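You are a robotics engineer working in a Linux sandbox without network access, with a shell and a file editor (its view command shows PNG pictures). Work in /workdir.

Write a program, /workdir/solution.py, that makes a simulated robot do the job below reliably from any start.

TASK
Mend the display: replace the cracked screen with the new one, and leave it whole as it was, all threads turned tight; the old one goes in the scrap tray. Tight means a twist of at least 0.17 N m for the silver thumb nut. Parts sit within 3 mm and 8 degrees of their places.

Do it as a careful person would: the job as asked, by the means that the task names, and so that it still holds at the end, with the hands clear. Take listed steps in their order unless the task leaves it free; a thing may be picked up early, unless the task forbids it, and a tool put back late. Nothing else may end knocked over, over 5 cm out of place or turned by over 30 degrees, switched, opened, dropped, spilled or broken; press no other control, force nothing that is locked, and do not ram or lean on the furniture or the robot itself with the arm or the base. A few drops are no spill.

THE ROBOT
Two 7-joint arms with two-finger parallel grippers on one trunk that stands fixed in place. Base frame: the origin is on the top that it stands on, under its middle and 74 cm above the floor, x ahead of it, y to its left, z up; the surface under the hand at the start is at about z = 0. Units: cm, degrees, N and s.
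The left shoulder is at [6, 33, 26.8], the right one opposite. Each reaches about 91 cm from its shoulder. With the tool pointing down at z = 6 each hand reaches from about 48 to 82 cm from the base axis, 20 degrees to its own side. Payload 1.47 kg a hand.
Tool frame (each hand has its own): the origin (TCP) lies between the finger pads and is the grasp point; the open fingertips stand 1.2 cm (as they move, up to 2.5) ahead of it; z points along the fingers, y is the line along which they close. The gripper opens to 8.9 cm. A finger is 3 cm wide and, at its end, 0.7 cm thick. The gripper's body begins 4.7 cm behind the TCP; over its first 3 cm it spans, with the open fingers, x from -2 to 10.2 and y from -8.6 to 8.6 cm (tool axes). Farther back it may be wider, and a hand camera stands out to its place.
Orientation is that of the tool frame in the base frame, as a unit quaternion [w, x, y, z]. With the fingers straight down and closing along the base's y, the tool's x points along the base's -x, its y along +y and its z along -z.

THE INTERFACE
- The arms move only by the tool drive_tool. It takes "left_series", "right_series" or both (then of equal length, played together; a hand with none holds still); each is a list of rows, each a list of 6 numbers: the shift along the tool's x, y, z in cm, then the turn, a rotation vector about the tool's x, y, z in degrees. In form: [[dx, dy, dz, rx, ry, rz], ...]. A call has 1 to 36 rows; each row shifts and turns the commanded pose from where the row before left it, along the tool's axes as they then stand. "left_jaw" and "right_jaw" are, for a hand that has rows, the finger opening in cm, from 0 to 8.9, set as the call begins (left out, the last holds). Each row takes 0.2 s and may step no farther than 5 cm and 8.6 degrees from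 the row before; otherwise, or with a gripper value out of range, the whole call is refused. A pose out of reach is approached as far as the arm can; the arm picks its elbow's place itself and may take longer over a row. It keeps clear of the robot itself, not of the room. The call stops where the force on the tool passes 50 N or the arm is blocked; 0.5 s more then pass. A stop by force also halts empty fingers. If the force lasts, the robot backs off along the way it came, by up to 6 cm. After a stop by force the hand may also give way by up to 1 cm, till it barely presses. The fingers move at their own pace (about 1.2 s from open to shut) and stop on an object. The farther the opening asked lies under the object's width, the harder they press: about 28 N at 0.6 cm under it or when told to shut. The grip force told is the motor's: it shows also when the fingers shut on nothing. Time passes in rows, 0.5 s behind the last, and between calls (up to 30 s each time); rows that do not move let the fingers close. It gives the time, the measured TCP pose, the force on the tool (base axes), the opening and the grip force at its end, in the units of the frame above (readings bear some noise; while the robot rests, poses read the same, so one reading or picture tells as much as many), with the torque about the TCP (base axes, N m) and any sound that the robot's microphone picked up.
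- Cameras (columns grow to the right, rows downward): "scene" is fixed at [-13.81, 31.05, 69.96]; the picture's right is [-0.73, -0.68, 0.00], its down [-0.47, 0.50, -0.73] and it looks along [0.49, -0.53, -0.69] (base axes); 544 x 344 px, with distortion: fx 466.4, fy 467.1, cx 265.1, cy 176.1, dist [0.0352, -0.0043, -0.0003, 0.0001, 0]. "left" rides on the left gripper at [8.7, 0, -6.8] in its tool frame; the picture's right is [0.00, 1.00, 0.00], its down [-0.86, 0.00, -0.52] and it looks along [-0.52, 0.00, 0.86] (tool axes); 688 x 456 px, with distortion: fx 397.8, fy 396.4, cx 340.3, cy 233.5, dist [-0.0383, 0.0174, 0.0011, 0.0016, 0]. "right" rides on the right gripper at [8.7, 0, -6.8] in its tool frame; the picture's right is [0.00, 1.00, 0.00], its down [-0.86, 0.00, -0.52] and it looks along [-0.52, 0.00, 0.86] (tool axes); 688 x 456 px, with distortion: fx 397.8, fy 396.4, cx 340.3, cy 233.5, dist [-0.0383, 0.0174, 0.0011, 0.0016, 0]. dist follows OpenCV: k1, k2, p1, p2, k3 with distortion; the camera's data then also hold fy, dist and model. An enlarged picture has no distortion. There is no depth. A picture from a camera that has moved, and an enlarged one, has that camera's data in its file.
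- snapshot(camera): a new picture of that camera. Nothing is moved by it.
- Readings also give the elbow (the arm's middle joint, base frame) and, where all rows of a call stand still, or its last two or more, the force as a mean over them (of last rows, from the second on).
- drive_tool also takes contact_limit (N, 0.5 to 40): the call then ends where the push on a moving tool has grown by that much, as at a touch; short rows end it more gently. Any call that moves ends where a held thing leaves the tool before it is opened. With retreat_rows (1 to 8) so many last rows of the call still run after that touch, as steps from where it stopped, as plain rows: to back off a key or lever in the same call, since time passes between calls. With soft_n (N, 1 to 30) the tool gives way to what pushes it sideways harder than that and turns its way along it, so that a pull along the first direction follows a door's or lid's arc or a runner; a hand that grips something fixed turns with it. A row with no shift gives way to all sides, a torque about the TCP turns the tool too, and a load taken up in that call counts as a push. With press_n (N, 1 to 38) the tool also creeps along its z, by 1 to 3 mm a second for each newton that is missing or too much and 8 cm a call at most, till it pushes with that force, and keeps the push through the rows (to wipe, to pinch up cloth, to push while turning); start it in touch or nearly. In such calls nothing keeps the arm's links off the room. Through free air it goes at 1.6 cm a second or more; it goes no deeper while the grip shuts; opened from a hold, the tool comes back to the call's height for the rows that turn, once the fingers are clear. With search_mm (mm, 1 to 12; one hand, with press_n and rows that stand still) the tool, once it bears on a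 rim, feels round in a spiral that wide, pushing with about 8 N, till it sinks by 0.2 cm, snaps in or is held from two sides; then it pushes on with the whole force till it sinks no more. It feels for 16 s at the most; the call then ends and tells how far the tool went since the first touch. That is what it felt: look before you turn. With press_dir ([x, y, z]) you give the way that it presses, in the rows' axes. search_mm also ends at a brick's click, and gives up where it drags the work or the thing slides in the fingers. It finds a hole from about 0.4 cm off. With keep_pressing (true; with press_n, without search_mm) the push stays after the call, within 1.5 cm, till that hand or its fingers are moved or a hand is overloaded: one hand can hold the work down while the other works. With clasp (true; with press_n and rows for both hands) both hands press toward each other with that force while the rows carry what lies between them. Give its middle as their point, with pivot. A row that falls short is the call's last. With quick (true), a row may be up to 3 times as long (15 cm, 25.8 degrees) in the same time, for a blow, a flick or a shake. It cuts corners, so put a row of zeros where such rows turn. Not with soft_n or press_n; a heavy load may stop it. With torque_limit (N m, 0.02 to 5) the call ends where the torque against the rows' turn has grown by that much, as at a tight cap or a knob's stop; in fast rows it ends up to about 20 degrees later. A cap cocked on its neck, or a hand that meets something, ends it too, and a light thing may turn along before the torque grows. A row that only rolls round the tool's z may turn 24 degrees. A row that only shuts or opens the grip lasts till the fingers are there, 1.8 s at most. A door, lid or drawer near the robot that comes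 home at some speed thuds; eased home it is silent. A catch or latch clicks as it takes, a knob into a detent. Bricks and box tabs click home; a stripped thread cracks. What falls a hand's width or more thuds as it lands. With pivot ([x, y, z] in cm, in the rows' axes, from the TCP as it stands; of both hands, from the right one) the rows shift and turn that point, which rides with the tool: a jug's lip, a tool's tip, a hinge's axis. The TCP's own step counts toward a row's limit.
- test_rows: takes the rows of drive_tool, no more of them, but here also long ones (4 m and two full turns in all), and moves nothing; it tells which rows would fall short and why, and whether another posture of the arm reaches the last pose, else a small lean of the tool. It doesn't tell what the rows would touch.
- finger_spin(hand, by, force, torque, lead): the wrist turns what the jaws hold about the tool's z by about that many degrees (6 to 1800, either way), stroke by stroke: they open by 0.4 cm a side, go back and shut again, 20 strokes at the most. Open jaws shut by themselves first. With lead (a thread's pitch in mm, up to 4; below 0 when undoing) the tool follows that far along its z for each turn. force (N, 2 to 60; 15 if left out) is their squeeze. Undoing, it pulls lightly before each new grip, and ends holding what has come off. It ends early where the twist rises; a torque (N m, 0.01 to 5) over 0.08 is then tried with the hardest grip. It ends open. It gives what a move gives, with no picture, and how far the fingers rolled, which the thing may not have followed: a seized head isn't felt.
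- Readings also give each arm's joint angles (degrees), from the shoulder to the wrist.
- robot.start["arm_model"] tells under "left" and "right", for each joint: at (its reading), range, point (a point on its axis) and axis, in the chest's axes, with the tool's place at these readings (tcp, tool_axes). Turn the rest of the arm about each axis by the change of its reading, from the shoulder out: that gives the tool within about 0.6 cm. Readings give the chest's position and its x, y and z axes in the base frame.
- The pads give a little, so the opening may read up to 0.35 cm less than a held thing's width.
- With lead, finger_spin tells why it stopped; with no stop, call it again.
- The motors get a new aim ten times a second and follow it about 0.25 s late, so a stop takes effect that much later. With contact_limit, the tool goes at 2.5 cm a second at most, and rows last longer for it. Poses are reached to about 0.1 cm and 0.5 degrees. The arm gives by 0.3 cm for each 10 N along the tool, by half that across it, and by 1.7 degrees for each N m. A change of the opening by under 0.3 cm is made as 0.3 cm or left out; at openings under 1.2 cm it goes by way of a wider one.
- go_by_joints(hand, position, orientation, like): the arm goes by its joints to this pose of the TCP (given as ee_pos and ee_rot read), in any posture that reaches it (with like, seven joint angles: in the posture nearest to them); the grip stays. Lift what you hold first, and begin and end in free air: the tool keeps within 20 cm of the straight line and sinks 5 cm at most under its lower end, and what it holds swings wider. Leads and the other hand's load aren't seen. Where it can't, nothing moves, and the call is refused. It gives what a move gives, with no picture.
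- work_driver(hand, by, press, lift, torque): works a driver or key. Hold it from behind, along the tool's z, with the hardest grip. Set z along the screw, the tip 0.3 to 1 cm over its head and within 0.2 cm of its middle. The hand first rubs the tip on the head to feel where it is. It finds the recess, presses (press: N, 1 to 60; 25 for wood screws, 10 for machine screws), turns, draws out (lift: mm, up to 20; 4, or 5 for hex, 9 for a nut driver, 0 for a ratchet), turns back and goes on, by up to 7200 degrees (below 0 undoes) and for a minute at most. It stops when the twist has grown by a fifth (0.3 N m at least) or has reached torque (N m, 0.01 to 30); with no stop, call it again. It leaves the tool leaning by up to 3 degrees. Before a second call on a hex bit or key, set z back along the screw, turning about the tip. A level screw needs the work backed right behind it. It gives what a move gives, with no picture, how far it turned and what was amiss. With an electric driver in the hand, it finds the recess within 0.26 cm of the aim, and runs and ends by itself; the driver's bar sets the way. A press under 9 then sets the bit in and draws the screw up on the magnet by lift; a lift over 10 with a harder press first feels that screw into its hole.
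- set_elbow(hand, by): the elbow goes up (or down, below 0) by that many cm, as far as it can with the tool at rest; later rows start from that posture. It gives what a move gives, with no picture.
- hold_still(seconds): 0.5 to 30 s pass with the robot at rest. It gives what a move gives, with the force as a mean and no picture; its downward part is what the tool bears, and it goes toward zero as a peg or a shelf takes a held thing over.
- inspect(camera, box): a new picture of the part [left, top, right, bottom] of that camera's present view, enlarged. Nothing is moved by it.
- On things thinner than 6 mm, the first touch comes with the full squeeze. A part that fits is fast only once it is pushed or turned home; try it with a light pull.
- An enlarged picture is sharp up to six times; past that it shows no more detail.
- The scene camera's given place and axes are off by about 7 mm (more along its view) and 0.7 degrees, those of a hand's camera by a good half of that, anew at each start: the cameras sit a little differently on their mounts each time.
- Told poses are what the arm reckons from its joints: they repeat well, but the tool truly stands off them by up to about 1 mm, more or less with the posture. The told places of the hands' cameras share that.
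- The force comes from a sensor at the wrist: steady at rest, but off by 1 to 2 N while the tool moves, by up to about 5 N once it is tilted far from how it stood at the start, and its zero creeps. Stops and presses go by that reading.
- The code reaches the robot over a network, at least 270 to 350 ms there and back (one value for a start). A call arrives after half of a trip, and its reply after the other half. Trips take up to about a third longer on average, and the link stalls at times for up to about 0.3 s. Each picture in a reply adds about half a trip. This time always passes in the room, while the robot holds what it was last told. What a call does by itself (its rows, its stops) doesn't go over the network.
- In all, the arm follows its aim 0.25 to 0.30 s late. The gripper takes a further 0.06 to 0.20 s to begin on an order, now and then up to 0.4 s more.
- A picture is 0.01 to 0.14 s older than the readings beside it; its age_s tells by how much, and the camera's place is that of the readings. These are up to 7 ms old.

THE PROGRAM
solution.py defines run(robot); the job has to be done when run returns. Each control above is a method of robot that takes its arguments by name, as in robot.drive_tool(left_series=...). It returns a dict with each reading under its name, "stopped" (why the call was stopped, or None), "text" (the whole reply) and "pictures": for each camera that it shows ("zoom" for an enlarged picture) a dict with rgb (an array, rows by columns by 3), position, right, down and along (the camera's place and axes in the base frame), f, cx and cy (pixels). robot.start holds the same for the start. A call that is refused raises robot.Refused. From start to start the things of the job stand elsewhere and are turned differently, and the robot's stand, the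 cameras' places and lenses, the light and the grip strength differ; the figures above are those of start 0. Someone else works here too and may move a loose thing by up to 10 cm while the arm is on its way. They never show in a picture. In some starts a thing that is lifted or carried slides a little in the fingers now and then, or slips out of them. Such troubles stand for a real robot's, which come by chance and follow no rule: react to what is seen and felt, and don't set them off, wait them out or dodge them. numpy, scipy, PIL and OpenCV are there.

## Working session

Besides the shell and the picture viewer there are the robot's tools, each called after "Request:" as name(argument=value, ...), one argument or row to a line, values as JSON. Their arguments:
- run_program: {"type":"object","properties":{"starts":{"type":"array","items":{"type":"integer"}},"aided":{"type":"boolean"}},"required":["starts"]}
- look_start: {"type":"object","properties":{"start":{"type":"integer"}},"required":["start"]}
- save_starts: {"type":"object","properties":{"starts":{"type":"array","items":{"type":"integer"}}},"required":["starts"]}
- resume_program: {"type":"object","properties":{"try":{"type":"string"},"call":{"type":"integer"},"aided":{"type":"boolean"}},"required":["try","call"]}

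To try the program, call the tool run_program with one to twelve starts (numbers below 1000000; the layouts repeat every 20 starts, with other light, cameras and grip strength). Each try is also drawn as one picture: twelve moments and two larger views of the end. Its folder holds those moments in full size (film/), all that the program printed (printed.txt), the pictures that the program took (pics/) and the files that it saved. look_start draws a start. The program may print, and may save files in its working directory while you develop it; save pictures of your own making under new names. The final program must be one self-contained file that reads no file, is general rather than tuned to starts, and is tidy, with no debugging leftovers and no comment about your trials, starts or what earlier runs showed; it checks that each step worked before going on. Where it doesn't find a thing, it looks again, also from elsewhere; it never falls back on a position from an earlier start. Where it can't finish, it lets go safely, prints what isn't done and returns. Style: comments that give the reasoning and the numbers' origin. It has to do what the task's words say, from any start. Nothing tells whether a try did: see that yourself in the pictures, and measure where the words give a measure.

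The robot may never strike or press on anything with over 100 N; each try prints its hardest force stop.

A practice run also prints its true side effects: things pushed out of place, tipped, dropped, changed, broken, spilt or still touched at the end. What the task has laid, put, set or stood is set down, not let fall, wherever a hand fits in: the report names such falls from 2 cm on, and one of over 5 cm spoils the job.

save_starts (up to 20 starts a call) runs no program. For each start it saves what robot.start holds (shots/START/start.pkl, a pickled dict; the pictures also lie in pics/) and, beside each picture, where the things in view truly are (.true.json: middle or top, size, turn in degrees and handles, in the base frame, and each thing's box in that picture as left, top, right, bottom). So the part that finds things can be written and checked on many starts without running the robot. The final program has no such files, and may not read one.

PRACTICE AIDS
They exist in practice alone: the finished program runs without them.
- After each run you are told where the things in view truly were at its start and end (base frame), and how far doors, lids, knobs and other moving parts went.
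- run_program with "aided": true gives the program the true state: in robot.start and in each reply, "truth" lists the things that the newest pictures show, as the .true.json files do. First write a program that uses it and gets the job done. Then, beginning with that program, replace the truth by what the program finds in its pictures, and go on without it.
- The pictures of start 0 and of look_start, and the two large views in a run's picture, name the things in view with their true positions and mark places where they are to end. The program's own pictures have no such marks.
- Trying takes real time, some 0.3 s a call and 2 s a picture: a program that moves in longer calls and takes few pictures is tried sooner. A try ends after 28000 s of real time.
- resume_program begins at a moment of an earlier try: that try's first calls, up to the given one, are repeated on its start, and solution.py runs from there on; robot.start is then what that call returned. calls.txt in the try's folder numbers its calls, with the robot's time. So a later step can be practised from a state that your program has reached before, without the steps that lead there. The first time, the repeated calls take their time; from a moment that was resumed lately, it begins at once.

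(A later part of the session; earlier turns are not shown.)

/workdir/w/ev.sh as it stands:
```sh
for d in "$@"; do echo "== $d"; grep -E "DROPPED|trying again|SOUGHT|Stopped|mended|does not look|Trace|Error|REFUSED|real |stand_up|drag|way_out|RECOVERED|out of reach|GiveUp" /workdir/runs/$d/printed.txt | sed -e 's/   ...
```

Request:
run_program(
  starts=[0,1,2,3,5,6,8,10,13,14,15,18],
)

```text
start 0: the program did not end by itself; ended at 319 s after 151 calls; force stops 0; side effects: none; picture: runs/057_start0/film.png
truly, at the start (base frame, cm): new screen middle [25.5, 5.5, 1.6], turned -87.0 degrees; clear cover window middle [28.0, -14.0, 3.2], turned -90.0 degrees; black front bezel middle [28.0, -14.0, 3.8], turned -90.0 degrees; silver thumb nut middle [28.0, -8.4, 4.9], turned -90.0 degrees; silver thumb nut middle [28.0, -19.6, 4.9], turned -90.0 degrees; cracked screen middle [28.0, -14.0, 2.6], turned -90.0 degrees; scrap tray top [31.5, -34.0, 0.4], turned -90.0 degrees; scrap tray middle [31.5, -34.0, 1.1], turned -90.0 degrees; panel back case middle [28.0, -14.0, 2.9], turned -90.0 degrees; display leaflet middle [59.6, -19.3, 13.3], turned -95.0 degrees; yellow die spring middle [35.5, 22.5, 1.9], turned -90.0 degrees; black stop cap middle [41.5, 22.5, 0.9], turned -90.0 degrees; black stop cap middle [41.5, 29.0, 0.9], turned -90.0 degrees
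truly, at the end (base frame, cm): new screen middle [25.5, 5.5, 1.6], turned -87.0 degrees; clear cover window middle [28.0, -14.0, 3.2], turned -90.0 degrees; black front bezel middle [40.1, 5.5, 1.6], turned -90.0 degrees; silver thumb nut middle [35.9, -8.3, 0.8], turned 23.0 degrees; silver thumb nut middle [35.9, -19.6, 0.8], turned 22.0 degrees; cracked screen middle [27.9, -14.0, 2.6], turned -90.0 degrees; scrap tray top [31.5, -34.0, 0.4], turned -90.0 degrees; panel back case middle [27.9, -14.0, 2.9], turned -90.0 degrees; scrap tray middle [31.5, -34.0, 1.1], turned -90.0 degrees; display leaflet middle [59.6, -19.3, 13.3], turned -95.0 degrees; black stop cap middle [41.5, 22.5, 0.9], turned -90.0 degrees
  #3 calibrate CLOSED [ 27.96 -14.26   0.88  89.98   0.     0.  ] q0.97
    #4 calibrate CLOSED [ 28.1  -14.16   0.91  90.13   0.     0.  ] q1.00
    #5 calibrate CLOSED [ 28.11 -14.28   0.9   90.18   0.     0.  ] q0.91
  t38 c25 calibrate  [ 27.96 -13.96   0.    90.18   0.     0.  ] [ 0.16 -0.05  0.81  0.59 -0.02 -0.04] [0. 0. 0. 0. 0. 0.]
    #0 find_fixture RACK [31.83  5.47  0.    0.32  0.    0.  ] q0.81 14s
    #0 find_fixture TRAY [ 31.53 -33.95   0.   180.09   0.     0.  ] q0.60 17s
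  t38 c25 find_leaflet  [17.67 17.67 17.57 17.57 17.57 17.57 17.57]
    #0 survey SCREEN [25.46  5.46  1.2  93.23  0.    0.  ] q0.92 6s
    #6 recognise SCREEN [25.43  5.54  1.2  93.19  0.    0.  ] q0.96
  t54 c30 plan_places  left [ 29.73 -33.05   0.4  180.09] [array([19.41,  2.47,  1.2 ]), array([19.43, -4.68,  1.2 ]), array([ 19.45, -12.23,   1.2 ]), array([-5.6, -8. ,  0. ]), array([ 5.6, -8. ,  0. ])]
  t54 c30 survey  
    #7 recognise NUT [ 27.98 -19.55   4.2   90.18   0.     0.  ] q1.00
      weight 0.03 z7.12 F[-0.39 -0.05 -0.03]
      weight 0.48 z8.18 F[-0.36  0.11 -0.48]
      weight 0.23 z8.68 F[-0.26  0.22 -0.23]
  t140 c61 grip first nut [0.01 0.   3.05] ov1.02 h240 l0 F[-0.5  0.4 -0.5] w2.19
  t142 c62 unscrew first nut 
  t154 c65 lower first nut 0.02
    #8 recognise NUT [ 35.83 -19.52   0.    90.     0.     0.  ] q1.00
  t157 c68 lay first nut 
    #9 recognise NUT [27.9  -8.39  4.2  90.18  0.    0.  ] q1.00
      weight 0.05 z7.12 F[-0.41  0.24 -0.05]
      weight 0.23 z8.05 F[-0.28  0.27 -0.23]
      weight 0.21 z8.55 F[-0.31  0.5  -0.21]
  t239 c98 grip second nut [-0.03  0.    2.95] ov1.12 h240 l0 F[-0.2  0.4 -0.3] w2.24
  t241 c99 unscrew second nut 
  t253 c102 lower second nut 0.00
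    #10 recognise NUT [35.84 -8.28  0.   90.4   0.    0.  ] q1.00
  t257 c105 lay second nut 
    #11 find_studs STUDS [ 27.91 -13.93   0.    90.21   0.     0.  ] q0.94
  t266 c112 grip bezel [0.   0.   1.76] ov1.20 h90 l0 F[-0.1  0.3  1. ] w5.99
  t276 c115 lower bezel -0.01
    #12 recognise BEZEL [40.06  5.5   1.2  90.17  0.    0.  ] q0.89
  t279 c118 lay bezel 
    #13 find_studs STUDS [ 27.9  -13.93   0.    90.24   0.     0.  ] q0.88
  t290 c126 grip window [-0.01  0.    1.62] ov1.02 h90 l0 F[-0.1  0.4  0.9] w5.59
  DROPPED window at [ 27.9  -13.92   6.03  90.24  -0.01   0.  ]
window: dropped on purpose; trying again
    #17 seek WINDOW [ 28.01 -13.93   3.    90.18   0.     0.  ] q0.81 26s
    #17 seek WINDOW [ 27.98 -14.05   2.97  90.93   3.12   0.84] q0.78 23s

start 1: the program did not end by itself; ended at 297 s after 134 calls; force stops 0; side effects: none; picture: runs/057_start1/film.png
truly, at the start (base frame, cm): new screen middle [20.5, 5.5, 1.6], turned -87.0 degrees; clear cover window middle [23.0, -14.0, 3.2], turned -90.0 degrees; black front bezel middle [23.0, -14.0, 3.8], turned -90.0 degrees; silver thumb nut middle [23.0, -8.4, 4.9], turned -90.0 degrees; silver thumb nut middle [23.0, -19.6, 4.9], turned -90.0 degrees; cracked screen middle [23.0, -14.0, 2.6], turned -90.0 degrees; scrap tray top [26.5, -34.0, 0.4], turned -90.0 degrees; scrap tray middle [26.5, -34.0, 1.1], turned -90.0 degrees; display leaflet middle [50.2, -23.0, 13.3], turned -97.0 degrees; panel back case middle [23.0, -14.0, 2.9], turned -90.0 degrees; black stop cap middle [36.5, 22.5, 0.9], turned -90.0 degrees; yellow die spring middle [30.5, 22.5, 1.9], turned -90.0 degrees
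truly, at the end (base frame, cm): new screen middle [20.5, 5.5, 1.6], turned -87.0 degrees; clear cover window middle [22.9, -14.0, 3.2], turned -90.0 degrees; black front bezel middle [25.9, 0.5, 2.0], turned -89.0 degrees; silver thumb nut middle [30.9, -8.5, 0.8], turned 22.0 degrees; silver thumb nut middle [30.9, -19.7, 0.8], turned 22.0 degrees; cracked screen middle [22.9, -14.0, 2.6], turned -90.0 degrees; scrap tray top [26.5, -34.0, 0.4], turned -90.0 degrees; panel back case middle [22.9, -14.0, 2.9], turned -90.0 degrees; pilot punch middle [23.9, 20.6, 1.8], turned -90.0 degrees; yellow die spring middle [30.5, 22.5, 1.9], turned -90.0 degrees; black stop cap middle [36.5, 22.5, 0.9], turned -90.0 degrees; square punch middle [23.9, 24.6, 1.8], turned -90.0 degrees; steel dowel middle [18.9, 22.6, 2.0], turned -90.0 degrees; window punch middle [23.9, 29.2, 1.8], turned -90.0 degrees; display leaflet middle [50.2, -23.0, 13.3], turned -97.0 degrees; scrap tray middle [26.5, -34.0, 1.1], turned -90.0 degrees
    #0 survey CLOSED [ 23.06 -13.65   0.    89.75   0.     0.  ] q0.96 5s
    #1 calibrate CLOSED [ 22.92 -13.8   -0.17  89.76   0.     0.  ] q0.99
    #2 calibrate CLOSED [ 23.1  -13.85  -0.14  89.7    0.     0.  ] q0.97 2s
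    #3 calibrate CLOSED [ 23.24 -14.19  -0.15  89.77   0.     0.  ] q0.97
    #4 calibrate CLOSED [ 23.24 -14.08  -0.15  89.7    0.     0.  ] q1.00
    #5 calibrate CLOSED [ 23.23 -14.04  -0.16  89.71   0.     0.  ] q0.89
  t37 c24 calibrate  [ 22.96 -14.09   0.    89.76   0.     0.  ] [ 0.25 -0.05 -0.13 -0.28  0.1  -0.  ] [0. 0. 0. 0. 0. 0.]
    #0 find_fixture RACK [26.84  5.52  0.   -0.33  0.    0.  ] q0.79 27s
    #0 find_fixture TRAY [ 26.6  -34.03   0.   180.61   0.     0.  ] q0.90 16s
  t37 c24 find_leaflet  [16.28 17.18 17.98 18.88 19.78 22.58 22.58]
    #0 survey SCREEN [20.48  5.57  1.2  92.89  0.    0.  ] q0.96
    #6 recognise SCREEN [20.47  5.42  1.2  92.79  0.    0.  ] q1.00
  t52 c28 plan_places  left [ 26.6  -34.03   0.4  180.61] [array([19.64,  2.57,  1.2 ]), array([19.62, -4.58,  1.2 ]), array([ 19.61, -12.13,   1.2 ]), array([-5.6, -8. ,  0. ]), array([ 5.6, -8. ,  0. ])]
  t52 c28 survey  
    #7 recognise NUT [ 22.96 -19.71   4.2   89.76   0.     0.  ] q1.00
      weight -0.16 z7.12 F[ 0.09 -0.04  0.16]
      weight -0.00 z8.17 F[0.23 0.32 0.  ]
      weight 0.14 z8.67 F[ 0.2   0.26 -0.14]
  t139 c58 grip first nut [0.02 0.   3.01] ov1.06 h240 l0 F[ 0.1  0.4 -0.2] w2.21
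  t142 c59 unscrew first nut 
  t153 c62 lower first nut 0.03
    #8 recognise NUT [ 30.86 -19.8    0.    90.     0.     0.  ] q1.00
  t156 c65 lay first nut 
    #9 recognise NUT [22.92 -8.57  4.2  89.76  0.    0.  ] q1.00
      weight -0.04 z7.12 F[0.07 0.43 0.04]
      weight -0.14 z8.18 F[-0.1   0.23  0.14]
      weight -0.03 z8.68 F[-0.2   0.15  0.03]
  t240 c95 grip second nut [-0.02  0.    3.03] ov1.04 h240 l0 F[-0.3  0.  -0.1] w2.21
  t242 c96 unscrew second nut 
  t254 c99 lower second nut 0.03
    #10 recognise NUT [30.88 -8.62  0.   89.84  0.    0.  ] q1.00
  t258 c102 lay second nut 
    #11 find_studs STUDS [ 22.89 -14.14   0.    89.7    0.     0.  ] q0.94
  t267 c109 grip bezel [-0.05 -0.    1.72] ov1.24 h90 l0 F[-0.2  0.   1.3] w6.00
  DROPPED bezel at [24.73 -0.18  6.38 89.7   0.    0.  ]
bezel: dropped on purpose; trying again
    #15 seek BEZEL [26.3  -1.06  1.4  89.84  0.    0.  ] q0.50 LOW 44s
    #15 seek BEZEL [ 23.96 -12.35   3.08  93.38   7.55  -3.76] q0.42 LOW 87s

start 2: the program ran to its end; ended at 1638 s after 801 calls; force stops 0; side effects: none; picture: runs/057_start2/film.png
truly, at the start (base frame, cm): new screen middle [25.5, 0.5, 1.6], turned -87.0 degrees; clear cover window middle [28.0, -19.0, 3.2], turned -90.0 degrees; black front bezel middle [28.0, -19.0, 3.8], turned -90.0 degrees; silver thumb nut middle [28.0, -13.4, 4.9], turned -90.0 degrees; silver thumb nut middle [28.0, -24.6, 4.9], turned -90.0 degrees; cracked screen middle [28.0, -19.0, 2.6], turned -90.0 degrees; scrap tray top [31.5, -39.0, 0.4], turned -90.0 degrees; display leaflet middle [56.4, -24.3, 13.3], turned -87.0 degrees; scrap tray middle [31.5, -39.0, 1.1], turned -90.0 degrees; black stop cap middle [41.5, 17.5, 0.9], turned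 -90.0 degrees; panel back case middle [28.0, -19.0, 2.9], turned -90.0 degrees; yellow die spring middle [35.5, 17.5, 1.9], turned -90.0 degrees; pilot punch middle [28.9, 15.6, 1.8], turned -90.0 degrees; black stop cap middle [41.5, 24.0, 0.9], turned -90.0 degrees
truly, at the end (base frame, cm): new screen middle [28.0, -18.9, 2.6], turned -90.0 degrees; clear cover window middle [28.1, -19.0, 3.2], turned -90.0 degrees; black front bezel middle [28.0, -19.0, 3.8], turned -90.0 degrees; silver thumb nut middle [28.0, -13.4, 4.9], turned -69.0 degrees; silver thumb nut middle [28.0, -24.6, 4.9], turned -6.0 degrees; cracked screen middle [31.1, -39.0, 0.8], turned 0.0 degrees; scrap tray top [31.5, -39.0, 0.4], turned -90.0 degrees; display leaflet middle [56.4, -24.3, 13.3], turned -87.0 degrees; panel back case middle [28.0, -19.0, 2.9], turned -90.0 degrees; scrap tray middle [31.5, -39.0, 1.1], turned -90.0 degrees; pilot punch middle [28.9, 15.6, 1.8], turned -90.0 degrees; yellow die spring middle [35.5, 17.5, 1.9], turned -90.0 degrees; black stop cap middle [41.5, 17.5, 0.9], turned -90.0 degrees
                                                                                                                                                                                                                                                                                                                                                                                                                                                                                                                                                                                                                                                                                                                                                                                                                                                                                                                                                                                                                                                                                                                                                                                                                                                                                                                       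                                                                                                                                                                                                                                                                                                                                                                                                                                                                                                                                                                                                                                                                                                                                                                                                                                                                                                                                                                                                                                                                                                                                                                                                                                                                           .

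start 3: the program ran to its end; ended at 796 s after 393 calls; force stops 0; side effects: none; picture: runs/057_start3/film.png
truly, at the start (base frame, cm): new screen middle [20.5, 5.5, 1.6], turned -87.0 degrees; clear cover window middle [23.0, -14.0, 3.2], turned -90.0 degrees; black front bezel middle [23.0, -14.0, 3.8], turned -90.0 degrees; silver thumb nut middle [23.0, -8.4, 4.9], turned -90.0 degrees; silver thumb nut middle [23.0, -19.6, 4.9], turned -90.0 degrees; cracked screen middle [23.0, -14.0, 2.6], turned -90.0 degrees; scrap tray top [26.5, -34.0, 0.4], turned -90.0 degrees; display leaflet middle [54.0, -22.9, 13.3], turned -98.0 degrees; scrap tray middle [26.5, -34.0, 1.1], turned -90.0 degrees; panel back case middle [23.0, -14.0, 2.9], turned -90.0 degrees; black stop cap middle [36.5, 22.5, 0.9], turned -90.0 degrees; yellow die spring middle [30.5, 22.5, 1.9], turned -90.0 degrees; pilot punch middle [23.9, 20.6, 1.8], turned -90.0 degrees; black stop cap middle [36.5, 29.0, 0.9], turned -90.0 degrees; square punch middle [23.9, 24.6, 1.8], turned -90.0 degrees; yellow die spring middle [30.5, 29.0, 1.9], turned -90.0 degrees
truly, at the end (base frame, cm): new screen middle [23.1, -14.0, 2.6], turned -91.0 degrees; clear cover window middle [23.1, -14.0, 3.2], turned -91.0 degrees; black front bezel middle [23.0, -14.1, 3.8], turned -91.0 degrees; silver thumb nut middle [23.1, -8.4, 4.9], turned -159.0 degrees; silver thumb nut middle [22.9, -19.6, 4.9], turned -7.0 degrees; cracked screen middle [26.9, -34.1, 0.8], turned 1.0 degrees; scrap tray top [26.5, -34.0, 0.4], turned -90.0 degrees; display leaflet middle [54.0, -22.9, 13.3], turned -98.0 degrees; panel back case middle [23.0, -14.0, 2.9], turned -91.0 degrees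; scrap tray middle [26.5, -34.0, 1.1], turned -90.0 degrees
                                                                                                                                                                                                                                                                                                                                                                                                                                                                                                                                                                                                                                                                                                                                                                                                                                                                                                                                                                                                                                                                                                                                                                                                                                                                                                                                                                                                                                                                                                                                                                                                                                                                                                                                                                                                                                                                                                                                                                                                                                                                                                                                                                                                                                                                                                                                                                                                                                   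                                                                                                                                                               .

start 5: the program ran to its end; ended at 999 s after 485 calls; force stops 0; side effects: none; picture: runs/057_start5/film.png
truly, at the start (base frame, cm): new screen middle [25.5, -4.5, 1.6], turned -87.0 degrees; clear cover window middle [28.0, -24.0, 3.2], turned -90.0 degrees; black front bezel middle [28.0, -24.0, 3.8], turned -90.0 degrees; silver thumb nut middle [28.0, -18.4, 4.9], turned -90.0 degrees; silver thumb nut middle [28.0, -29.6, 4.9], turned -90.0 degrees; cracked screen middle [28.0, -24.0, 2.6], turned -90.0 degrees; scrap tray top [31.5, -44.0, 0.4], turned -90.0 degrees; scrap tray middle [31.5, -44.0, 1.1], turned -90.0 degrees; display leaflet middle [58.6, -11.9, 13.3], turned -81.0 degrees; pilot punch middle [28.9, 10.6, 1.8], turned -90.0 degrees; yellow die spring middle [35.5, 12.5, 1.9], turned -90.0 degrees; panel back case middle [28.0, -24.0, 2.9], turned -90.0 degrees; black stop cap middle [41.5, 12.5, 0.9], turned -90.0 degrees; square punch middle [28.9, 14.6, 1.8], turned -90.0 degrees; yellow die spring middle [35.5, 19.0, 1.9], turned -90.0 degrees; black stop cap middle [41.5, 19.0, 0.9], turned -90.0 degrees
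truly, at the end (base frame, cm): new screen middle [28.0, -24.0, 2.6], turned -90.0 degrees; clear cover window middle [28.0, -24.1, 3.2], turned -90.0 degrees; black front bezel middle [28.1, -24.1, 3.8], turned -90.0 degrees; silver thumb nut middle [28.1, -18.4, 4.9], turned -9.0 degrees; silver thumb nut middle [27.9, -29.6, 4.9], turned -4.0 degrees; cracked screen middle [31.5, -44.3, 0.8], turned 0.0 degrees; scrap tray top [31.5, -44.0, 0.4], turned -90.0 degrees; display leaflet middle [58.6, -11.9, 13.3], turned -81.0 degrees; panel back case middle [28.0, -24.0, 2.9], turned -91.0 degrees; pilot punch middle [28.9, 10.6, 1.8], turned -90.0 degrees; yellow die spring middle [35.5, 12.5, 1.9], turned -90.0 degrees; black stop cap middle [41.5, 12.5, 0.9], turned -90.0 degrees; square punch middle [28.9, 14.6, 1.8], turned -90.0 degrees; steel dowel middle [23.9, 12.6, 2.0], turned -90.0 degrees; scrap tray middle [31.5, -44.0, 1.1], turned -90.0 degrees
                                                                                                                                                                                                                                                                                                                                                                                                                                                                                                                                                                                                                                                                                                                                                                                                                                                                                                                                                                                                                                                                                                                                                                                                                                                                                                                                                                                                                                                                            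                                                                                                                                                                                                                                                                                                                                                                                                                                                                                                                                                                                                                                                                                                                                                                                                                                                                                                                                                                                                                                                                                                                      .

start 6: the program ran to its end; ended at 1032 s after 532 calls; force stops 0; side effects: none; picture: runs/057_start6/film.png
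truly, at the start (base frame, cm): new screen middle [20.5, 5.5, 1.6], turned -87.0 degrees; clear cover window middle [23.0, -14.0, 3.2], turned -90.0 degrees; black front bezel middle [23.0, -14.0, 3.8], turned -90.0 degrees; silver thumb nut middle [23.0, -8.4, 4.9], turned -90.0 degrees; silver thumb nut middle [23.0, -19.6, 4.9], turned -90.0 degrees; cracked screen middle [23.0, -14.0, 2.6], turned -90.0 degrees; scrap tray top [26.5, -34.0, 0.4], turned -90.0 degrees; display leaflet middle [50.9, -8.3, 13.3], turned -96.0 degrees; scrap tray middle [26.5, -34.0, 1.1], turned -90.0 degrees; panel back case middle [23.0, -14.0, 2.9], turned -90.0 degrees; black stop cap middle [36.5, 22.5, 0.9], turned -90.0 degrees; pilot punch middle [23.9, 20.6, 1.8], turned -90.0 degrees
truly, at the end (base frame, cm): new screen middle [23.1, -14.0, 2.6], turned -90.0 degrees; clear cover window middle [23.0, -14.0, 3.2], turned -90.0 degrees; black front bezel middle [23.1, -14.0, 3.8], turned -90.0 degrees; silver thumb nut middle [23.1, -8.4, 4.9], turned -9.0 degrees; silver thumb nut middle [23.0, -19.6, 4.9], turned -162.0 degrees; cracked screen middle [26.9, -33.9, 0.8], turned 0.0 degrees; scrap tray top [26.5, -34.0, 0.4], turned -90.0 degrees; display leaflet middle [51.6, -8.6, 13.3], turned -94.0 degrees; panel back case middle [23.0, -14.0, 2.9], turned -90.0 degrees; scrap tray middle [26.5, -34.0, 1.1], turned -90.0 degrees
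                                                                                                                                                                                                                                                                                                                                                                                                                                                                                                                                                                                                                                                                                                                                                                                                                                                                                                                                                                                                                                                                                                                                                                                                                                                                                                                                                                                                                                                                                                                                                                                                                                                                                                                                                                                                                                                                                                                                                                                                                                                                                                                                                                                                                                                                                                                                                                                                                                                                                                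                                                                                                  .

start 8: the program ran to its end; ended at 1002 s after 503 calls; force stops 0; side effects: none; picture: runs/057_start8/film.png
truly, at the start (base frame, cm): new screen middle [20.5, -4.5, 1.6], turned -87.0 degrees; clear cover window middle [23.0, -24.0, 3.2], turned -90.0 degrees; black front bezel middle [23.0, -24.0, 3.8], turned -90.0 degrees; silver thumb nut middle [23.0, -18.4, 4.9], turned -90.0 degrees; silver thumb nut middle [23.0, -29.6, 4.9], turned -90.0 degrees; cracked screen middle [23.0, -24.0, 2.6], turned -90.0 degrees; scrap tray top [26.5, -44.0, 0.4], turned -90.0 degrees; display leaflet middle [48.5, -12.4, 13.3], turned -93.0 degrees; black stop cap middle [36.5, 12.5, 0.9], turned -90.0 degrees; yellow die spring middle [30.5, 12.5, 1.9], turned -90.0 degrees; pilot punch middle [23.9, 10.6, 1.8], turned -90.0 degrees; scrap tray middle [26.5, -44.0, 1.1], turned -90.0 degrees; panel back case middle [23.0, -24.0, 2.9], turned -90.0 degrees; square punch middle [23.9, 14.6, 1.8], turned -90.0 degrees; black stop cap middle [36.5, 19.0, 0.9], turned -90.0 degrees; yellow die spring middle [30.5, 19.0, 1.9], turned -90.0 degrees
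truly, at the end (base frame, cm): new screen middle [23.0, -23.9, 2.6], turned -90.0 degrees; clear cover window middle [23.0, -24.0, 3.2], turned -90.0 degrees; black front bezel middle [23.0, -24.0, 3.8], turned -91.0 degrees; silver thumb nut middle [23.1, -18.4, 4.9], turned -12.0 degrees; silver thumb nut middle [23.0, -29.6, 4.9], turned -93.0 degrees; cracked screen middle [26.7, -44.1, 0.8], turned 0.0 degrees; scrap tray top [26.5, -44.0, 0.4], turned -90.0 degrees; display leaflet middle [48.5, -12.4, 13.3], turned -93.0 degrees; panel back case middle [23.0, -24.0, 2.9], turned -90.0 degrees; yellow die spring middle [30.5, 12.5, 1.9], turned -90.0 degrees; black stop cap middle [36.5, 12.5, 0.9], turned -90.0 degrees; pilot punch middle [23.9, 10.6, 1.8], turned -90.0 degrees; square punch middle [23.9, 14.6, 1.8], turned -90.0 degrees
                                                                                                                                                                                                                                                                                                                                                                                                                                                                                                                                                                                                                                                                                                                                                                                                                                                                                                                                                                                                                                                                                                                                                                                                                                                                                                                                                                                                                                                                                                                                                                                                  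                                                                                                                                                                                                                                                                                                                                                                                                                                                                                                                                                                                                                                                                                                                                                                                                                                                                                                                                                                                                .

start 10: the program ran to its end; ended at 949 s after 471 calls; force stops 0; side effects: none; picture: runs/057_start10/film.png
truly, at the start (base frame, cm): new screen middle [20.5, 0.5, 1.6], turned -87.0 degrees; clear cover window middle [23.0, -19.0, 3.2], turned -90.0 degrees; black front bezel middle [23.0, -19.0, 3.8], turned -90.0 degrees; silver thumb nut middle [23.0, -13.4, 4.9], turned -90.0 degrees; silver thumb nut middle [23.0, -24.6, 4.9], turned -90.0 degrees; cracked screen middle [23.0, -19.0, 2.6], turned -90.0 degrees; scrap tray top [26.5, -39.0, 0.4], turned -90.0 degrees; display leaflet middle [55.6, -18.2, 13.3], turned -90.0 degrees; scrap tray middle [26.5, -39.0, 1.1], turned -90.0 degrees; panel back case middle [23.0, -19.0, 2.9], turned -90.0 degrees; pilot punch middle [23.9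, 15.6, 1.8], turned -90.0 degrees
truly, at the end (base frame, cm): new screen middle [23.0, -18.9, 2.6], turned -91.0 degrees; clear cover window middle [23.0, -19.0, 3.2], turned -91.0 degrees; black front bezel middle [23.1, -18.9, 3.8], turned -90.0 degrees; silver thumb nut middle [23.1, -13.4, 4.9], turned -9.0 degrees; silver thumb nut middle [22.9, -24.6, 4.9], turned -4.0 degrees; cracked screen middle [26.5, -39.0, 0.8], turned -1.0 degrees; scrap tray top [26.5, -39.0, 0.4], turned -90.0 degrees; display leaflet middle [55.6, -18.2, 13.3], turned -90.0 degrees; panel back case middle [23.0, -19.0, 2.9], turned -91.0 degrees; scrap tray middle [26.5, -39.0, 1.1], turned -90.0 degrees; yellow die spring middle [30.5, 17.5, 1.9], turned -90.0 degrees; black stop cap middle [36.5, 17.5, 0.9], turned -90.0 degrees; pilot punch middle [23.9, 15.6, 1.8], turned -90.0 degrees
                                                                                                                                                                                                                                                                                                                                                                                                                                                                                                                                                                                                                                                                                                                                                                                                                                                                                                                                                                                                                                                                                                                                                                                                                                                                                                                                                                                                                                                                                                                                                                 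                                                                                                                                                                                                                                                                                                                                                                                                                                                                                                                                                                                                                                                                                                                                                                                                                                                                                                                                                                                                                                 .

start 13: the program ran to its end; ended at 804 s after 392 calls; force stops 0; side effects: none; picture: runs/057_start13/film.png
truly, at the start (base frame, cm): new screen middle [20.5, 5.5, 1.6], turned -87.0 degrees; clear cover window middle [23.0, -14.0, 3.2], turned -90.0 degrees; black front bezel middle [23.0, -14.0, 3.8], turned -90.0 degrees; silver thumb nut middle [23.0, -8.4, 4.9], turned -90.0 degrees; silver thumb nut middle [23.0, -19.6, 4.9], turned -90.0 degrees; cracked screen middle [23.0, -14.0, 2.6], turned -90.0 degrees; scrap tray top [26.5, -34.0, 0.4], turned -90.0 degrees; display leaflet middle [50.8, -4.5, 13.3], turned -97.0 degrees; scrap tray middle [26.5, -34.0, 1.1], turned -90.0 degrees; panel back case middle [23.0, -14.0, 2.9], turned -90.0 degrees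; black stop cap middle [36.5, 22.5, 0.9], turned -90.0 degrees; yellow die spring middle [30.5, 22.5, 1.9], turned -90.0 degrees; pilot punch middle [23.9, 20.6, 1.8], turned -90.0 degrees
truly, at the end (base frame, cm): new screen middle [23.0, -13.9, 2.6], turned -90.0 degrees; clear cover window middle [23.0, -13.9, 3.2], turned -90.0 degrees; black front bezel middle [23.0, -13.9, 3.8], turned -90.0 degrees; silver thumb nut middle [23.1, -8.4, 4.9], turned -9.0 degrees; silver thumb nut middle [23.0, -19.6, 4.9], turned -12.0 degrees; cracked screen middle [26.5, -34.0, 0.8], turned 0.0 degrees; scrap tray top [26.5, -34.0, 0.4], turned -90.0 degrees; display leaflet middle [50.8, -4.5, 13.3], turned -97.0 degrees; panel back case middle [23.0, -14.0, 2.9], turned -91.0 degrees; scrap tray middle [26.5, -34.0, 1.1], turned -90.0 degrees
                                                                                                                                                                                                                                                                                                                                                                                                                                                                                                                                                                                                                                                                                                                                                                                                                                                                                                                                                                                                                                                                                                                                                                                                                                                                                                                                                                                                                                                                                                                                                                                                     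                                                                                                                                                                                                                                                                                                                                                                                                                                                                                                                                                                                                                                                                                                                                                                                                                                                                                                                                                                                             .

start 14: the program ran to its end; ended at 825 s after 430 calls; force stops 0; side effects: none; picture: runs/057_start14/film.png
truly, at the start (base frame, cm): new screen middle [20.5, 5.5, 1.6], turned -87.0 degrees; clear cover window middle [23.0, -14.0, 3.2], turned -90.0 degrees; black front bezel middle [23.0, -14.0, 3.8], turned -90.0 degrees; silver thumb nut middle [23.0, -8.4, 4.9], turned -90.0 degrees; silver thumb nut middle [23.0, -19.6, 4.9], turned -90.0 degrees; cracked screen middle [23.0, -14.0, 2.6], turned -90.0 degrees; scrap tray top [26.5, -34.0, 0.4], turned -90.0 degrees; display leaflet middle [52.0, -9.6, 13.3], turned -82.0 degrees; scrap tray middle [26.5, -34.0, 1.1], turned -90.0 degrees; panel back case middle [23.0, -14.0, 2.9], turned -90.0 degrees; black stop cap middle [36.5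, 22.5, 0.9], turned -90.0 degrees
truly, at the end (base frame, cm): new screen middle [22.9, -14.0, 2.6], turned -90.0 degrees; clear cover window middle [22.9, -14.0, 3.2], turned -90.0 degrees; black front bezel middle [22.9, -14.1, 3.8], turned -90.0 degrees; silver thumb nut middle [23.0, -8.4, 4.9], turned -11.0 degrees; silver thumb nut middle [22.9, -19.6, 4.9], turned 41.0 degrees; cracked screen middle [26.6, -34.0, 0.8], turned 0.0 degrees; scrap tray top [26.5, -34.0, 0.4], turned -90.0 degrees; display leaflet middle [52.0, -9.6, 13.3], turned -82.0 degrees; panel back case middle [23.0, -14.0, 2.9], turned -90.0 degrees; scrap tray middle [26.5, -34.0, 1.1], turned -90.0 degrees
                                                                                                                                                                                                                                                                                                                                                                                                                                                                                                                                                                                                                                                                                                                                                                                                                                                                                                                                                                                                                                                                                                                                                                                                                                                                                                                                                                                                                                                                                                                                                                                                                                                                                                                                                                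                                                                                                                                                                                                                                                                                                                                                                                                                                                                                                                                                                                                                                                                                                                                                                                                                                  .

start 15: the program ran to its end; ended at 1204 s after 584 calls; force stops 0; side effects: none; picture: runs/057_start15/film.png
truly, at the start (base frame, cm): new screen middle [25.5, 0.5, 1.6], turned -87.0 degrees; clear cover window middle [28.0, -19.0, 3.2], turned -90.0 degrees; black front bezel middle [28.0, -19.0, 3.8], turned -90.0 degrees; silver thumb nut middle [28.0, -13.4, 4.9], turned -90.0 degrees; silver thumb nut middle [28.0, -24.6, 4.9], turned -90.0 degrees; cracked screen middle [28.0, -19.0, 2.6], turned -90.0 degrees; scrap tray top [31.5, -39.0, 0.4], turned -90.0 degrees; display leaflet middle [54.3, -7.0, 13.3], turned -91.0 degrees; black stop cap middle [41.5, 17.5, 0.9], turned -90.0 degrees; yellow die spring middle [35.5, 17.5, 1.9], turned -90.0 degrees; scrap tray middle [31.5, -39.0, 1.1], turned -90.0 degrees; pilot punch middle [28.9, 15.6, 1.8], turned -90.0 degrees; panel back case middle [28.0, -19.0, 2.9], turned -90.0 degrees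; yellow die spring middle [35.5, 24.0, 1.9], turned -90.0 degrees; square punch middle [28.9, 19.6, 1.8], turned -90.0 degrees; steel dowel middle [23.9, 17.6, 2.0], turned -90.0 degrees
truly, at the end (base frame, cm): new screen middle [27.9, -19.0, 2.6], turned -90.0 degrees; clear cover window middle [27.9, -19.0, 3.2], turned -90.0 degrees; black front bezel middle [27.9, -19.0, 3.8], turned -90.0 degrees; silver thumb nut middle [28.0, -13.4, 4.9], turned -7.0 degrees; silver thumb nut middle [28.0, -24.6, 4.9], turned -9.0 degrees; cracked screen middle [31.4, -39.0, 0.8], turned 0.0 degrees; scrap tray top [31.5, -39.0, 0.4], turned -90.0 degrees; display leaflet middle [54.3, -7.0, 13.3], turned -91.0 degrees; panel back case middle [28.0, -19.0, 2.9], turned -90.0 degrees; scrap tray middle [31.5, -39.0, 1.1], turned -90.0 degrees; pilot punch middle [28.9, 15.6, 1.8], turned -90.0 degrees; yellow die spring middle [35.5, 17.5, 1.9], turned -90.0 degrees
                                                                                                                                                                                                                                                                                                                                                                                                                                                                                                                                                                                                                                                                                                                                                                                                                                                                                                                                                                                                                                                                                                                                                                                                                                                                                                                                                                                                                                                                         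                                                                                                                                                                                                                                                                                                                                                                                                                                                                                                                                                                                                                                                                                                                                                                                                                                                                                                                                                                                                                                                                                                                         .

start 18: the program ran to its end; ended at 970 s after 495 calls; force stops 0; side effects: none; picture: runs/057_start18/film.png
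truly, at the start (base frame, cm): new screen middle [20.5, 5.5, 1.6], turned -87.0 degrees; clear cover window middle [23.0, -14.0, 3.2], turned -90.0 degrees; black front bezel middle [23.0, -14.0, 3.8], turned -90.0 degrees; silver thumb nut middle [23.0, -8.4, 4.9], turned -90.0 degrees; silver thumb nut middle [23.0, -19.6, 4.9], turned -90.0 degrees; cracked screen middle [23.0, -14.0, 2.6], turned -90.0 degrees; scrap tray top [26.5, -34.0, 0.4], turned -90.0 degrees; display leaflet middle [50.1, -3.9, 13.3], turned -89.0 degrees; scrap tray middle [26.5, -34.0, 1.1], turned -90.0 degrees; panel back case middle [23.0, -14.0, 2.9], turned -90.0 degrees; black stop cap middle [36.5, 22.5, 0.9], turned -90.0 degrees; yellow die spring middle [30.5, 22.5, 1.9], turned -90.0 degrees
truly, at the end (base frame, cm): new screen middle [23.0, -14.0, 2.6], turned -90.0 degrees; clear cover window middle [23.0, -14.1, 3.2], turned -90.0 degrees; black front bezel middle [23.0, -14.1, 3.8], turned -90.0 degrees; silver thumb nut middle [23.0, -8.4, 4.9], turned -7.0 degrees; silver thumb nut middle [23.0, -19.6, 4.9], turned -7.0 degrees; cracked screen middle [26.4, -34.1, 0.8], turned 1.0 degrees; scrap tray top [26.5, -34.0, 0.4], turned -90.0 degrees; display leaflet middle [50.1, -3.9, 13.3], turned -89.0 degrees; panel back case middle [23.0, -14.0, 2.9], turned -90.0 degrees; scrap tray middle [26.5, -34.0, 1.1], turned -90.0 degrees
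                                                                                                                                                                                                                                                                                                                                                                                                                                                                                                                                                                                                                                                                                                                                                                                                                                                                                                                                                                                                                                                                                                                                                                                                                                                                                                                                                                                                                                                                                                                                                                                                                                                                                                                                                                                                                                                                                                                                                                                                                                                                                                                                                                                                                                                                                                                                                                                                                                                                                                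                                                                                                  .
```

```bash
cd /workdir/runs; ls 057_start0 057_start1; tail -n 3 057_start0/calls.txt 057_start1/calls.txt | cut -c1-200; tail -n 3 057_start0/printed.txt | cut -c1-200; free -m; nproc; cat /sys/fs/cgroup/memory.max /sys/fs/cgroup/memory.peak /sys/fs/cgroup/memory.events 2>/dev/null; dmesg 2>/dev/null | tail -5; sh ../w/ev.sh 057*
```

```text
057_start0:
calls.txt
film
film.png
pics
printed.txt
solution.py

057_start1:
calls.txt
film
film.png
pics
printed.txt
solution.py
==> 057_start0/calls.txt <==
149 316.8 s drive_tool
150 318.0 s go_by_joints
151 318.3 s snapshot

==> 057_start1/calls.txt <==
132 295.3 s drive_tool
133 296.4 s go_by_joints
134 296.8 s snapshot
window: dropped on purpose; trying again
    #17 seek WINDOW [ 28.01 -13.93   3.    90.18   0.     0.  ] q0.81 26s
    #17 seek WINDOW [ 27.98 -14.05   2.97  90.93   3.12   0.84] q0.78 23s
               total        used        free      shared  buff/cache   available
Mem:            3984         335        3674          13         197        3649
Swap:              0           0           0
2
== 057_start0
 DROPPED window at [ 27.9 -13.92 6.03 90.24 -0.01 0. ]
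window: dropped on purpose
== 057_start1
 DROPPED bezel at [24.73 -0.18 6.38 89.7 0. 0. ]
bezel: dropped on purpose
== 057_start10
cracked screen: it is not where it was
 t464 c221 SOUGHT cracked screen EST [ 41.18 -25.18 0.4 ] yaw 69 tilt 0
 DROPPED second nut at [ 31.39 -13.72 1.49 89.67 0.06 0. ]
second nut: dropped on purpose
 t778 c387 SOUGHT second nut EST [ 31.58 -13.77 0.75] yaw 90 tilt 0
The display is mended.
real 972 robot 949
== 057_start13
 DROPPED window at [ 22.92 -13.85 4.53 90.12 -0.05 0. ]
window: dropped on purpose
 t369 c167 SOUGHT window EST [ 22.92 -13.87 3.2 ] yaw 90 tilt 0
The display is mended.
real 964 robot 803
== 057_start14
 DROPPED first nut at [ 27.98 -19.71 5.91 89.67 0. 0. ]
first nut: dropped on purpose
 t194 c101 SOUGHT first nut EST [ 28.5 -19.79 0.85] yaw 90 tilt 0
 DROPPED first nut at [ 29.94 -19.81 1.9 55.05 0. 0. ]
first nut: dropped on purpose
 t267 c146 SOUGHT first nut EST [ 29.88 -19.87 0.75] yaw 90 tilt 0
The display is mended.
real 886 robot 825
== 057_start15
 DROPPED window at [ 27.89 -13.19 6.4 90.36 0. 0. ]
window: dropped on purpose
 t379 c165 SOUGHT window EST [ 27.62 -11.5 4.05] yaw 88 tilt 36
window: it slipped out of the fingers
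 t482 c217 SOUGHT window EST [ 23.17 -10.93 2.35] yaw 57 tilt 22
window: the fingers did not close on it
 t576 c263 SOUGHT window EST [ 23.25 -11.17 1.99] yaw 57 tilt 17
 DROPPED cracked screen at [ 27.99 -19.06 3.55 89.82 -0.06 0. ]
cracked screen: dropped on purpose
 t715 c337 SOUGHT cracked screen EST [ 27.9 -19.13 2.6 ] yaw 90 tilt 0
The display is mended.
real 1195 robot 1203
== 057_start18
bezel: it slipped out of the fingers
 t344 c154 SOUGHT bezel EST [ 23.16 -10.78 3.8 ] yaw 93 tilt 0
 DROPPED bezel at [ 23.17 -10.79 5.8 92.75 0.05 -0. ]
bezel: dropped on purpose
 t436 c206 SOUGHT bezel EST [ 23.05 -10.22 3.8 ] yaw 91 tilt 0
 DROPPED window at [ 23.06 -14.05 6.33 90.92 0.03 0. ]
window: dropped on purpose
 t552 c273 SOUGHT window EST [ 23.07 -14.04 5.28] yaw 93 tilt 0
The display is mended.
real 1064 robot 970
== 057_start2
 DROPPED bezel at [ 27.87 -19.04 4.8 90.01 0. 0. ]
bezel: dropped on purpose
 t358 c155 SOUGHT bezel EST [ 27.81 -18.84 3.8 ] yaw 90 tilt 0
 DROPPED window at [ 28. -17.11 6.4 89.99 0. 0. ]
window: dropped on purpose
 t668 c329 SOUGHT window EST [ 32.3 -17.51 1.91] yaw 89 tilt 38
window: there was no room for the fingers
 t789 c393 SOUGHT window EST [ 32.28 -17.5 1.9 ] yaw 89 tilt 39
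 way_out [ 4.5 -0.05 0. ]
 t825 c407 drag window 
window: there was no room for the fingers
 t885 c438 SOUGHT window EST [ 35.1 -17.83 0.2 ] yaw 90 tilt 0
 way_out [0. 4. 0.]
 t919 c454 drag window 
window: there was no room for the fingers
 t978 c485 SOUGHT window EST [ 35.09 -14.03 0.2 ] yaw 90 tilt 0
bezel: it does not lie in its seat
 t1146 c575 SOUGHT bezel EST [ 27.82 -18.93 3.8 ] yaw 90 tilt 0
 t1284 c639 SOUGHT new screen EST [ 28.07 -19.08 2.6 ] yaw 90 tilt 0
The display is mended.
real 1473 robot 1637
== 057_start3
 DROPPED second nut at [23.07 -8.47 6.92 89.67 0. 0. ]
second nut: dropped on purpose
 t302 c138 SOUGHT second nut EST [23.14 -8.54 5.59] yaw 90 tilt 0
The display is mended.
real 917 robot 795
== 057_start5
 DROPPED cracked screen at [ 27.96 -24.09 2.95 90.29 -0. 0. ]
cracked screen: dropped on purpose
 t416 c186 SOUGHT cracked screen EST [ 28.13 -24.08 2.6 ] yaw 90 tilt 0
 DROPPED cracked screen at [ 33.75 -39.03 3.5 145.39 0. 0. ]
cracked screen: dropped on purpose
 t593 c285 SOUGHT cracked screen EST [ 33.45 -39.37 2.31] yaw 149 tilt 15
The display is mended.
real 1079 robot 999
== 057_start6
 DROPPED first nut at [ 27.3 -19.53 5.81 90.05 0. 0. ]
first nut: dropped on purpose
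 t264 c140 SOUGHT first nut EST [ 38.28 -26.16 1.03] yaw 284 tilt 47
 t305 c161 stand_up first nut 
first nut: it had fallen over
 t363 c192 SOUGHT first nut EST [ 31.16 -19.42 0.75] yaw 90 tilt 0
 DROPPED first nut at [ 31.05 -19.51 1.32 90.05 0. 0. ]
first nut: dropped on purpose
 t427 c235 SOUGHT first nut EST [ 31.09 -19.65 0.75] yaw 90 tilt 0
The display is mended.
real 1071 robot 1032
== 057_start8
 DROPPED bezel at [ 22.93 -23.77 5.86 90.13 0. 0. ]
bezel: dropped on purpose
 t372 c168 SOUGHT bezel EST [ 22.86 -23.79 3.8 ] yaw 90 tilt 0
 DROPPED new screen at [ 22.65 -10.2 6.4 90.82 0. 0. ]
new screen: dropped on purpose
 t631 c315 SOUGHT new screen EST [ 22.7 -10.83 2.29] yaw 94 tilt 3
The display is mended.
real 1035 robot 1001
```

```bash
cd /workdir/w; cat dev2.py; echo ------; cat t22.py; echo -----; cat st.py; python st.py 057_start6 057_start15 2>&1 | head -20; ls ../runs/057_start6/pics | head -5
```

```text
import sys, time, json, glob, pickle, os
for f in ('p1_core', 'p2_shapes', 'p3_arm', 'p4_job'): exec(open(f'/workdir/w/{f}.py').read())
np.set_printoptions(precision=2, suppress=True, linewidth=200)
_d = open('/workdir/w/dev.py').read(); exec(_d[_d.index('def draw('):_d.index('import pickle')])
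class Run:
    def __init__(s, name):
        s.dir = '/workdir/runs/' + name; j = json.load(open(s.dir + '/log2.json')); s.log, s.states = j['log'], j.get('states', [])
        n = int(name.split('start')[1]) % 20
        class R: start = pickle.load(open(f'/workdir/shots/{n}/start.pkl', 'rb'))
        s.job = Job(R)
        for a in (s.job.left, s.job.right):
            e, t, l = j['lens'][a.hand]; a.lens.error = np.array(e); a.lens.table_tone = np.array(t) if t else None; a.lens.table_level = l
        s.files = sorted((f for f in glob.glob(s.dir + '/pics/*.png') if not os.path.basename(f).startswith('000')), key=lambda f: int(os.path.basename(f).split('_')[0]))
        assert len(s.files) == len(s.log), (len(s.files), len(s.log))
    def view(s, n):
        l = s.log[n]; q = l['q']; tool = Rotation.from_quat(q[1:] + q[:1]).as_matrix(); f = s.files[n]
        d = json.load(open(f[:-4] + '.json')); d['rgb'] = cv2.imread(f)[:, :, ::-1]
        return View(d, np.array(l['p']), tool, l['w'], getattr(s.job, l['hand']).lens)
    def state(s, i):
        st, j = s.states[i], s.job
        for k in ('display', 'jig', 'rack', 'tray'): setattr(j, k, np.array(st[k]))
        mk = lambda name, shape, seat, stud=0.0: Part(name, shape, np.array(st['poses'][name]), seat, stud)
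        j.nuts = [mk("first nut", NUT, 4.2, -STUD_X), mk("second nut", NUT, 4.2, STUD_X)]
        j.bezel, j.window, j.old, j.new = mk("bezel", BEZEL, 3.4), mk("window", WINDOW, 3.0), mk("cracked screen", SCREEN, 2.2), mk("new screen", SCREEN, 2.2)
        j.leaflet = np.array(st.get('leaflet', [j.display[0] + 17.5] * 2000))
        j.parts = [*j.nuts, j.bezel, j.window, j.old, j.new]
        return j, next(p for p in j.parts if p.name == st['part']), st['view']
------
exec(open('/workdir/w/dev2.py').read())
r=Run('052_start17'); print([(i,s['part']) for i,s in enumerate(r.states)])
for i in (4,5,6,7):
    j,part,n=r.state(i); print(part.pose, j.jig, j.rack, [n.pose[:3] for n in j.nuts])
    ws=list(j.ways_out(part)); print(np.array(ws))
    relief, hand = j.relief(part), hand_points(0)
    for shift in ws[:3]:
        way = shift / np.linalg.norm(shift); tips = part.pose[:3] - (part.length / 2 + 1.4) * way
        place = tips + fingertip(0) * UP
        print(place,[(relief.gap(place+hand@a.T), j.left.reaches(place,a), heading(a)) for a in (down(part.pose[3] - 90), down(part.pose[3] + 90))])
-----
import json,sys
for r in sys.argv[1:]:
    print(r,[(i,s['call'],s['part']) for i,s in enumerate(json.load(open(f'/workdir/runs/{r}/log2.json'))['states'])])
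057_start6 [(0, 67, 'first nut'), (1, 163, 'first nut'), (2, 206, 'first nut')]
057_start15 [(0, 128, 'window'), (1, 181, 'window'), (2, 230, 'window'), (3, 297, 'cracked screen')]
000_left.json
000_left.png
000_right.json
000_right.png
000_scene.json
```

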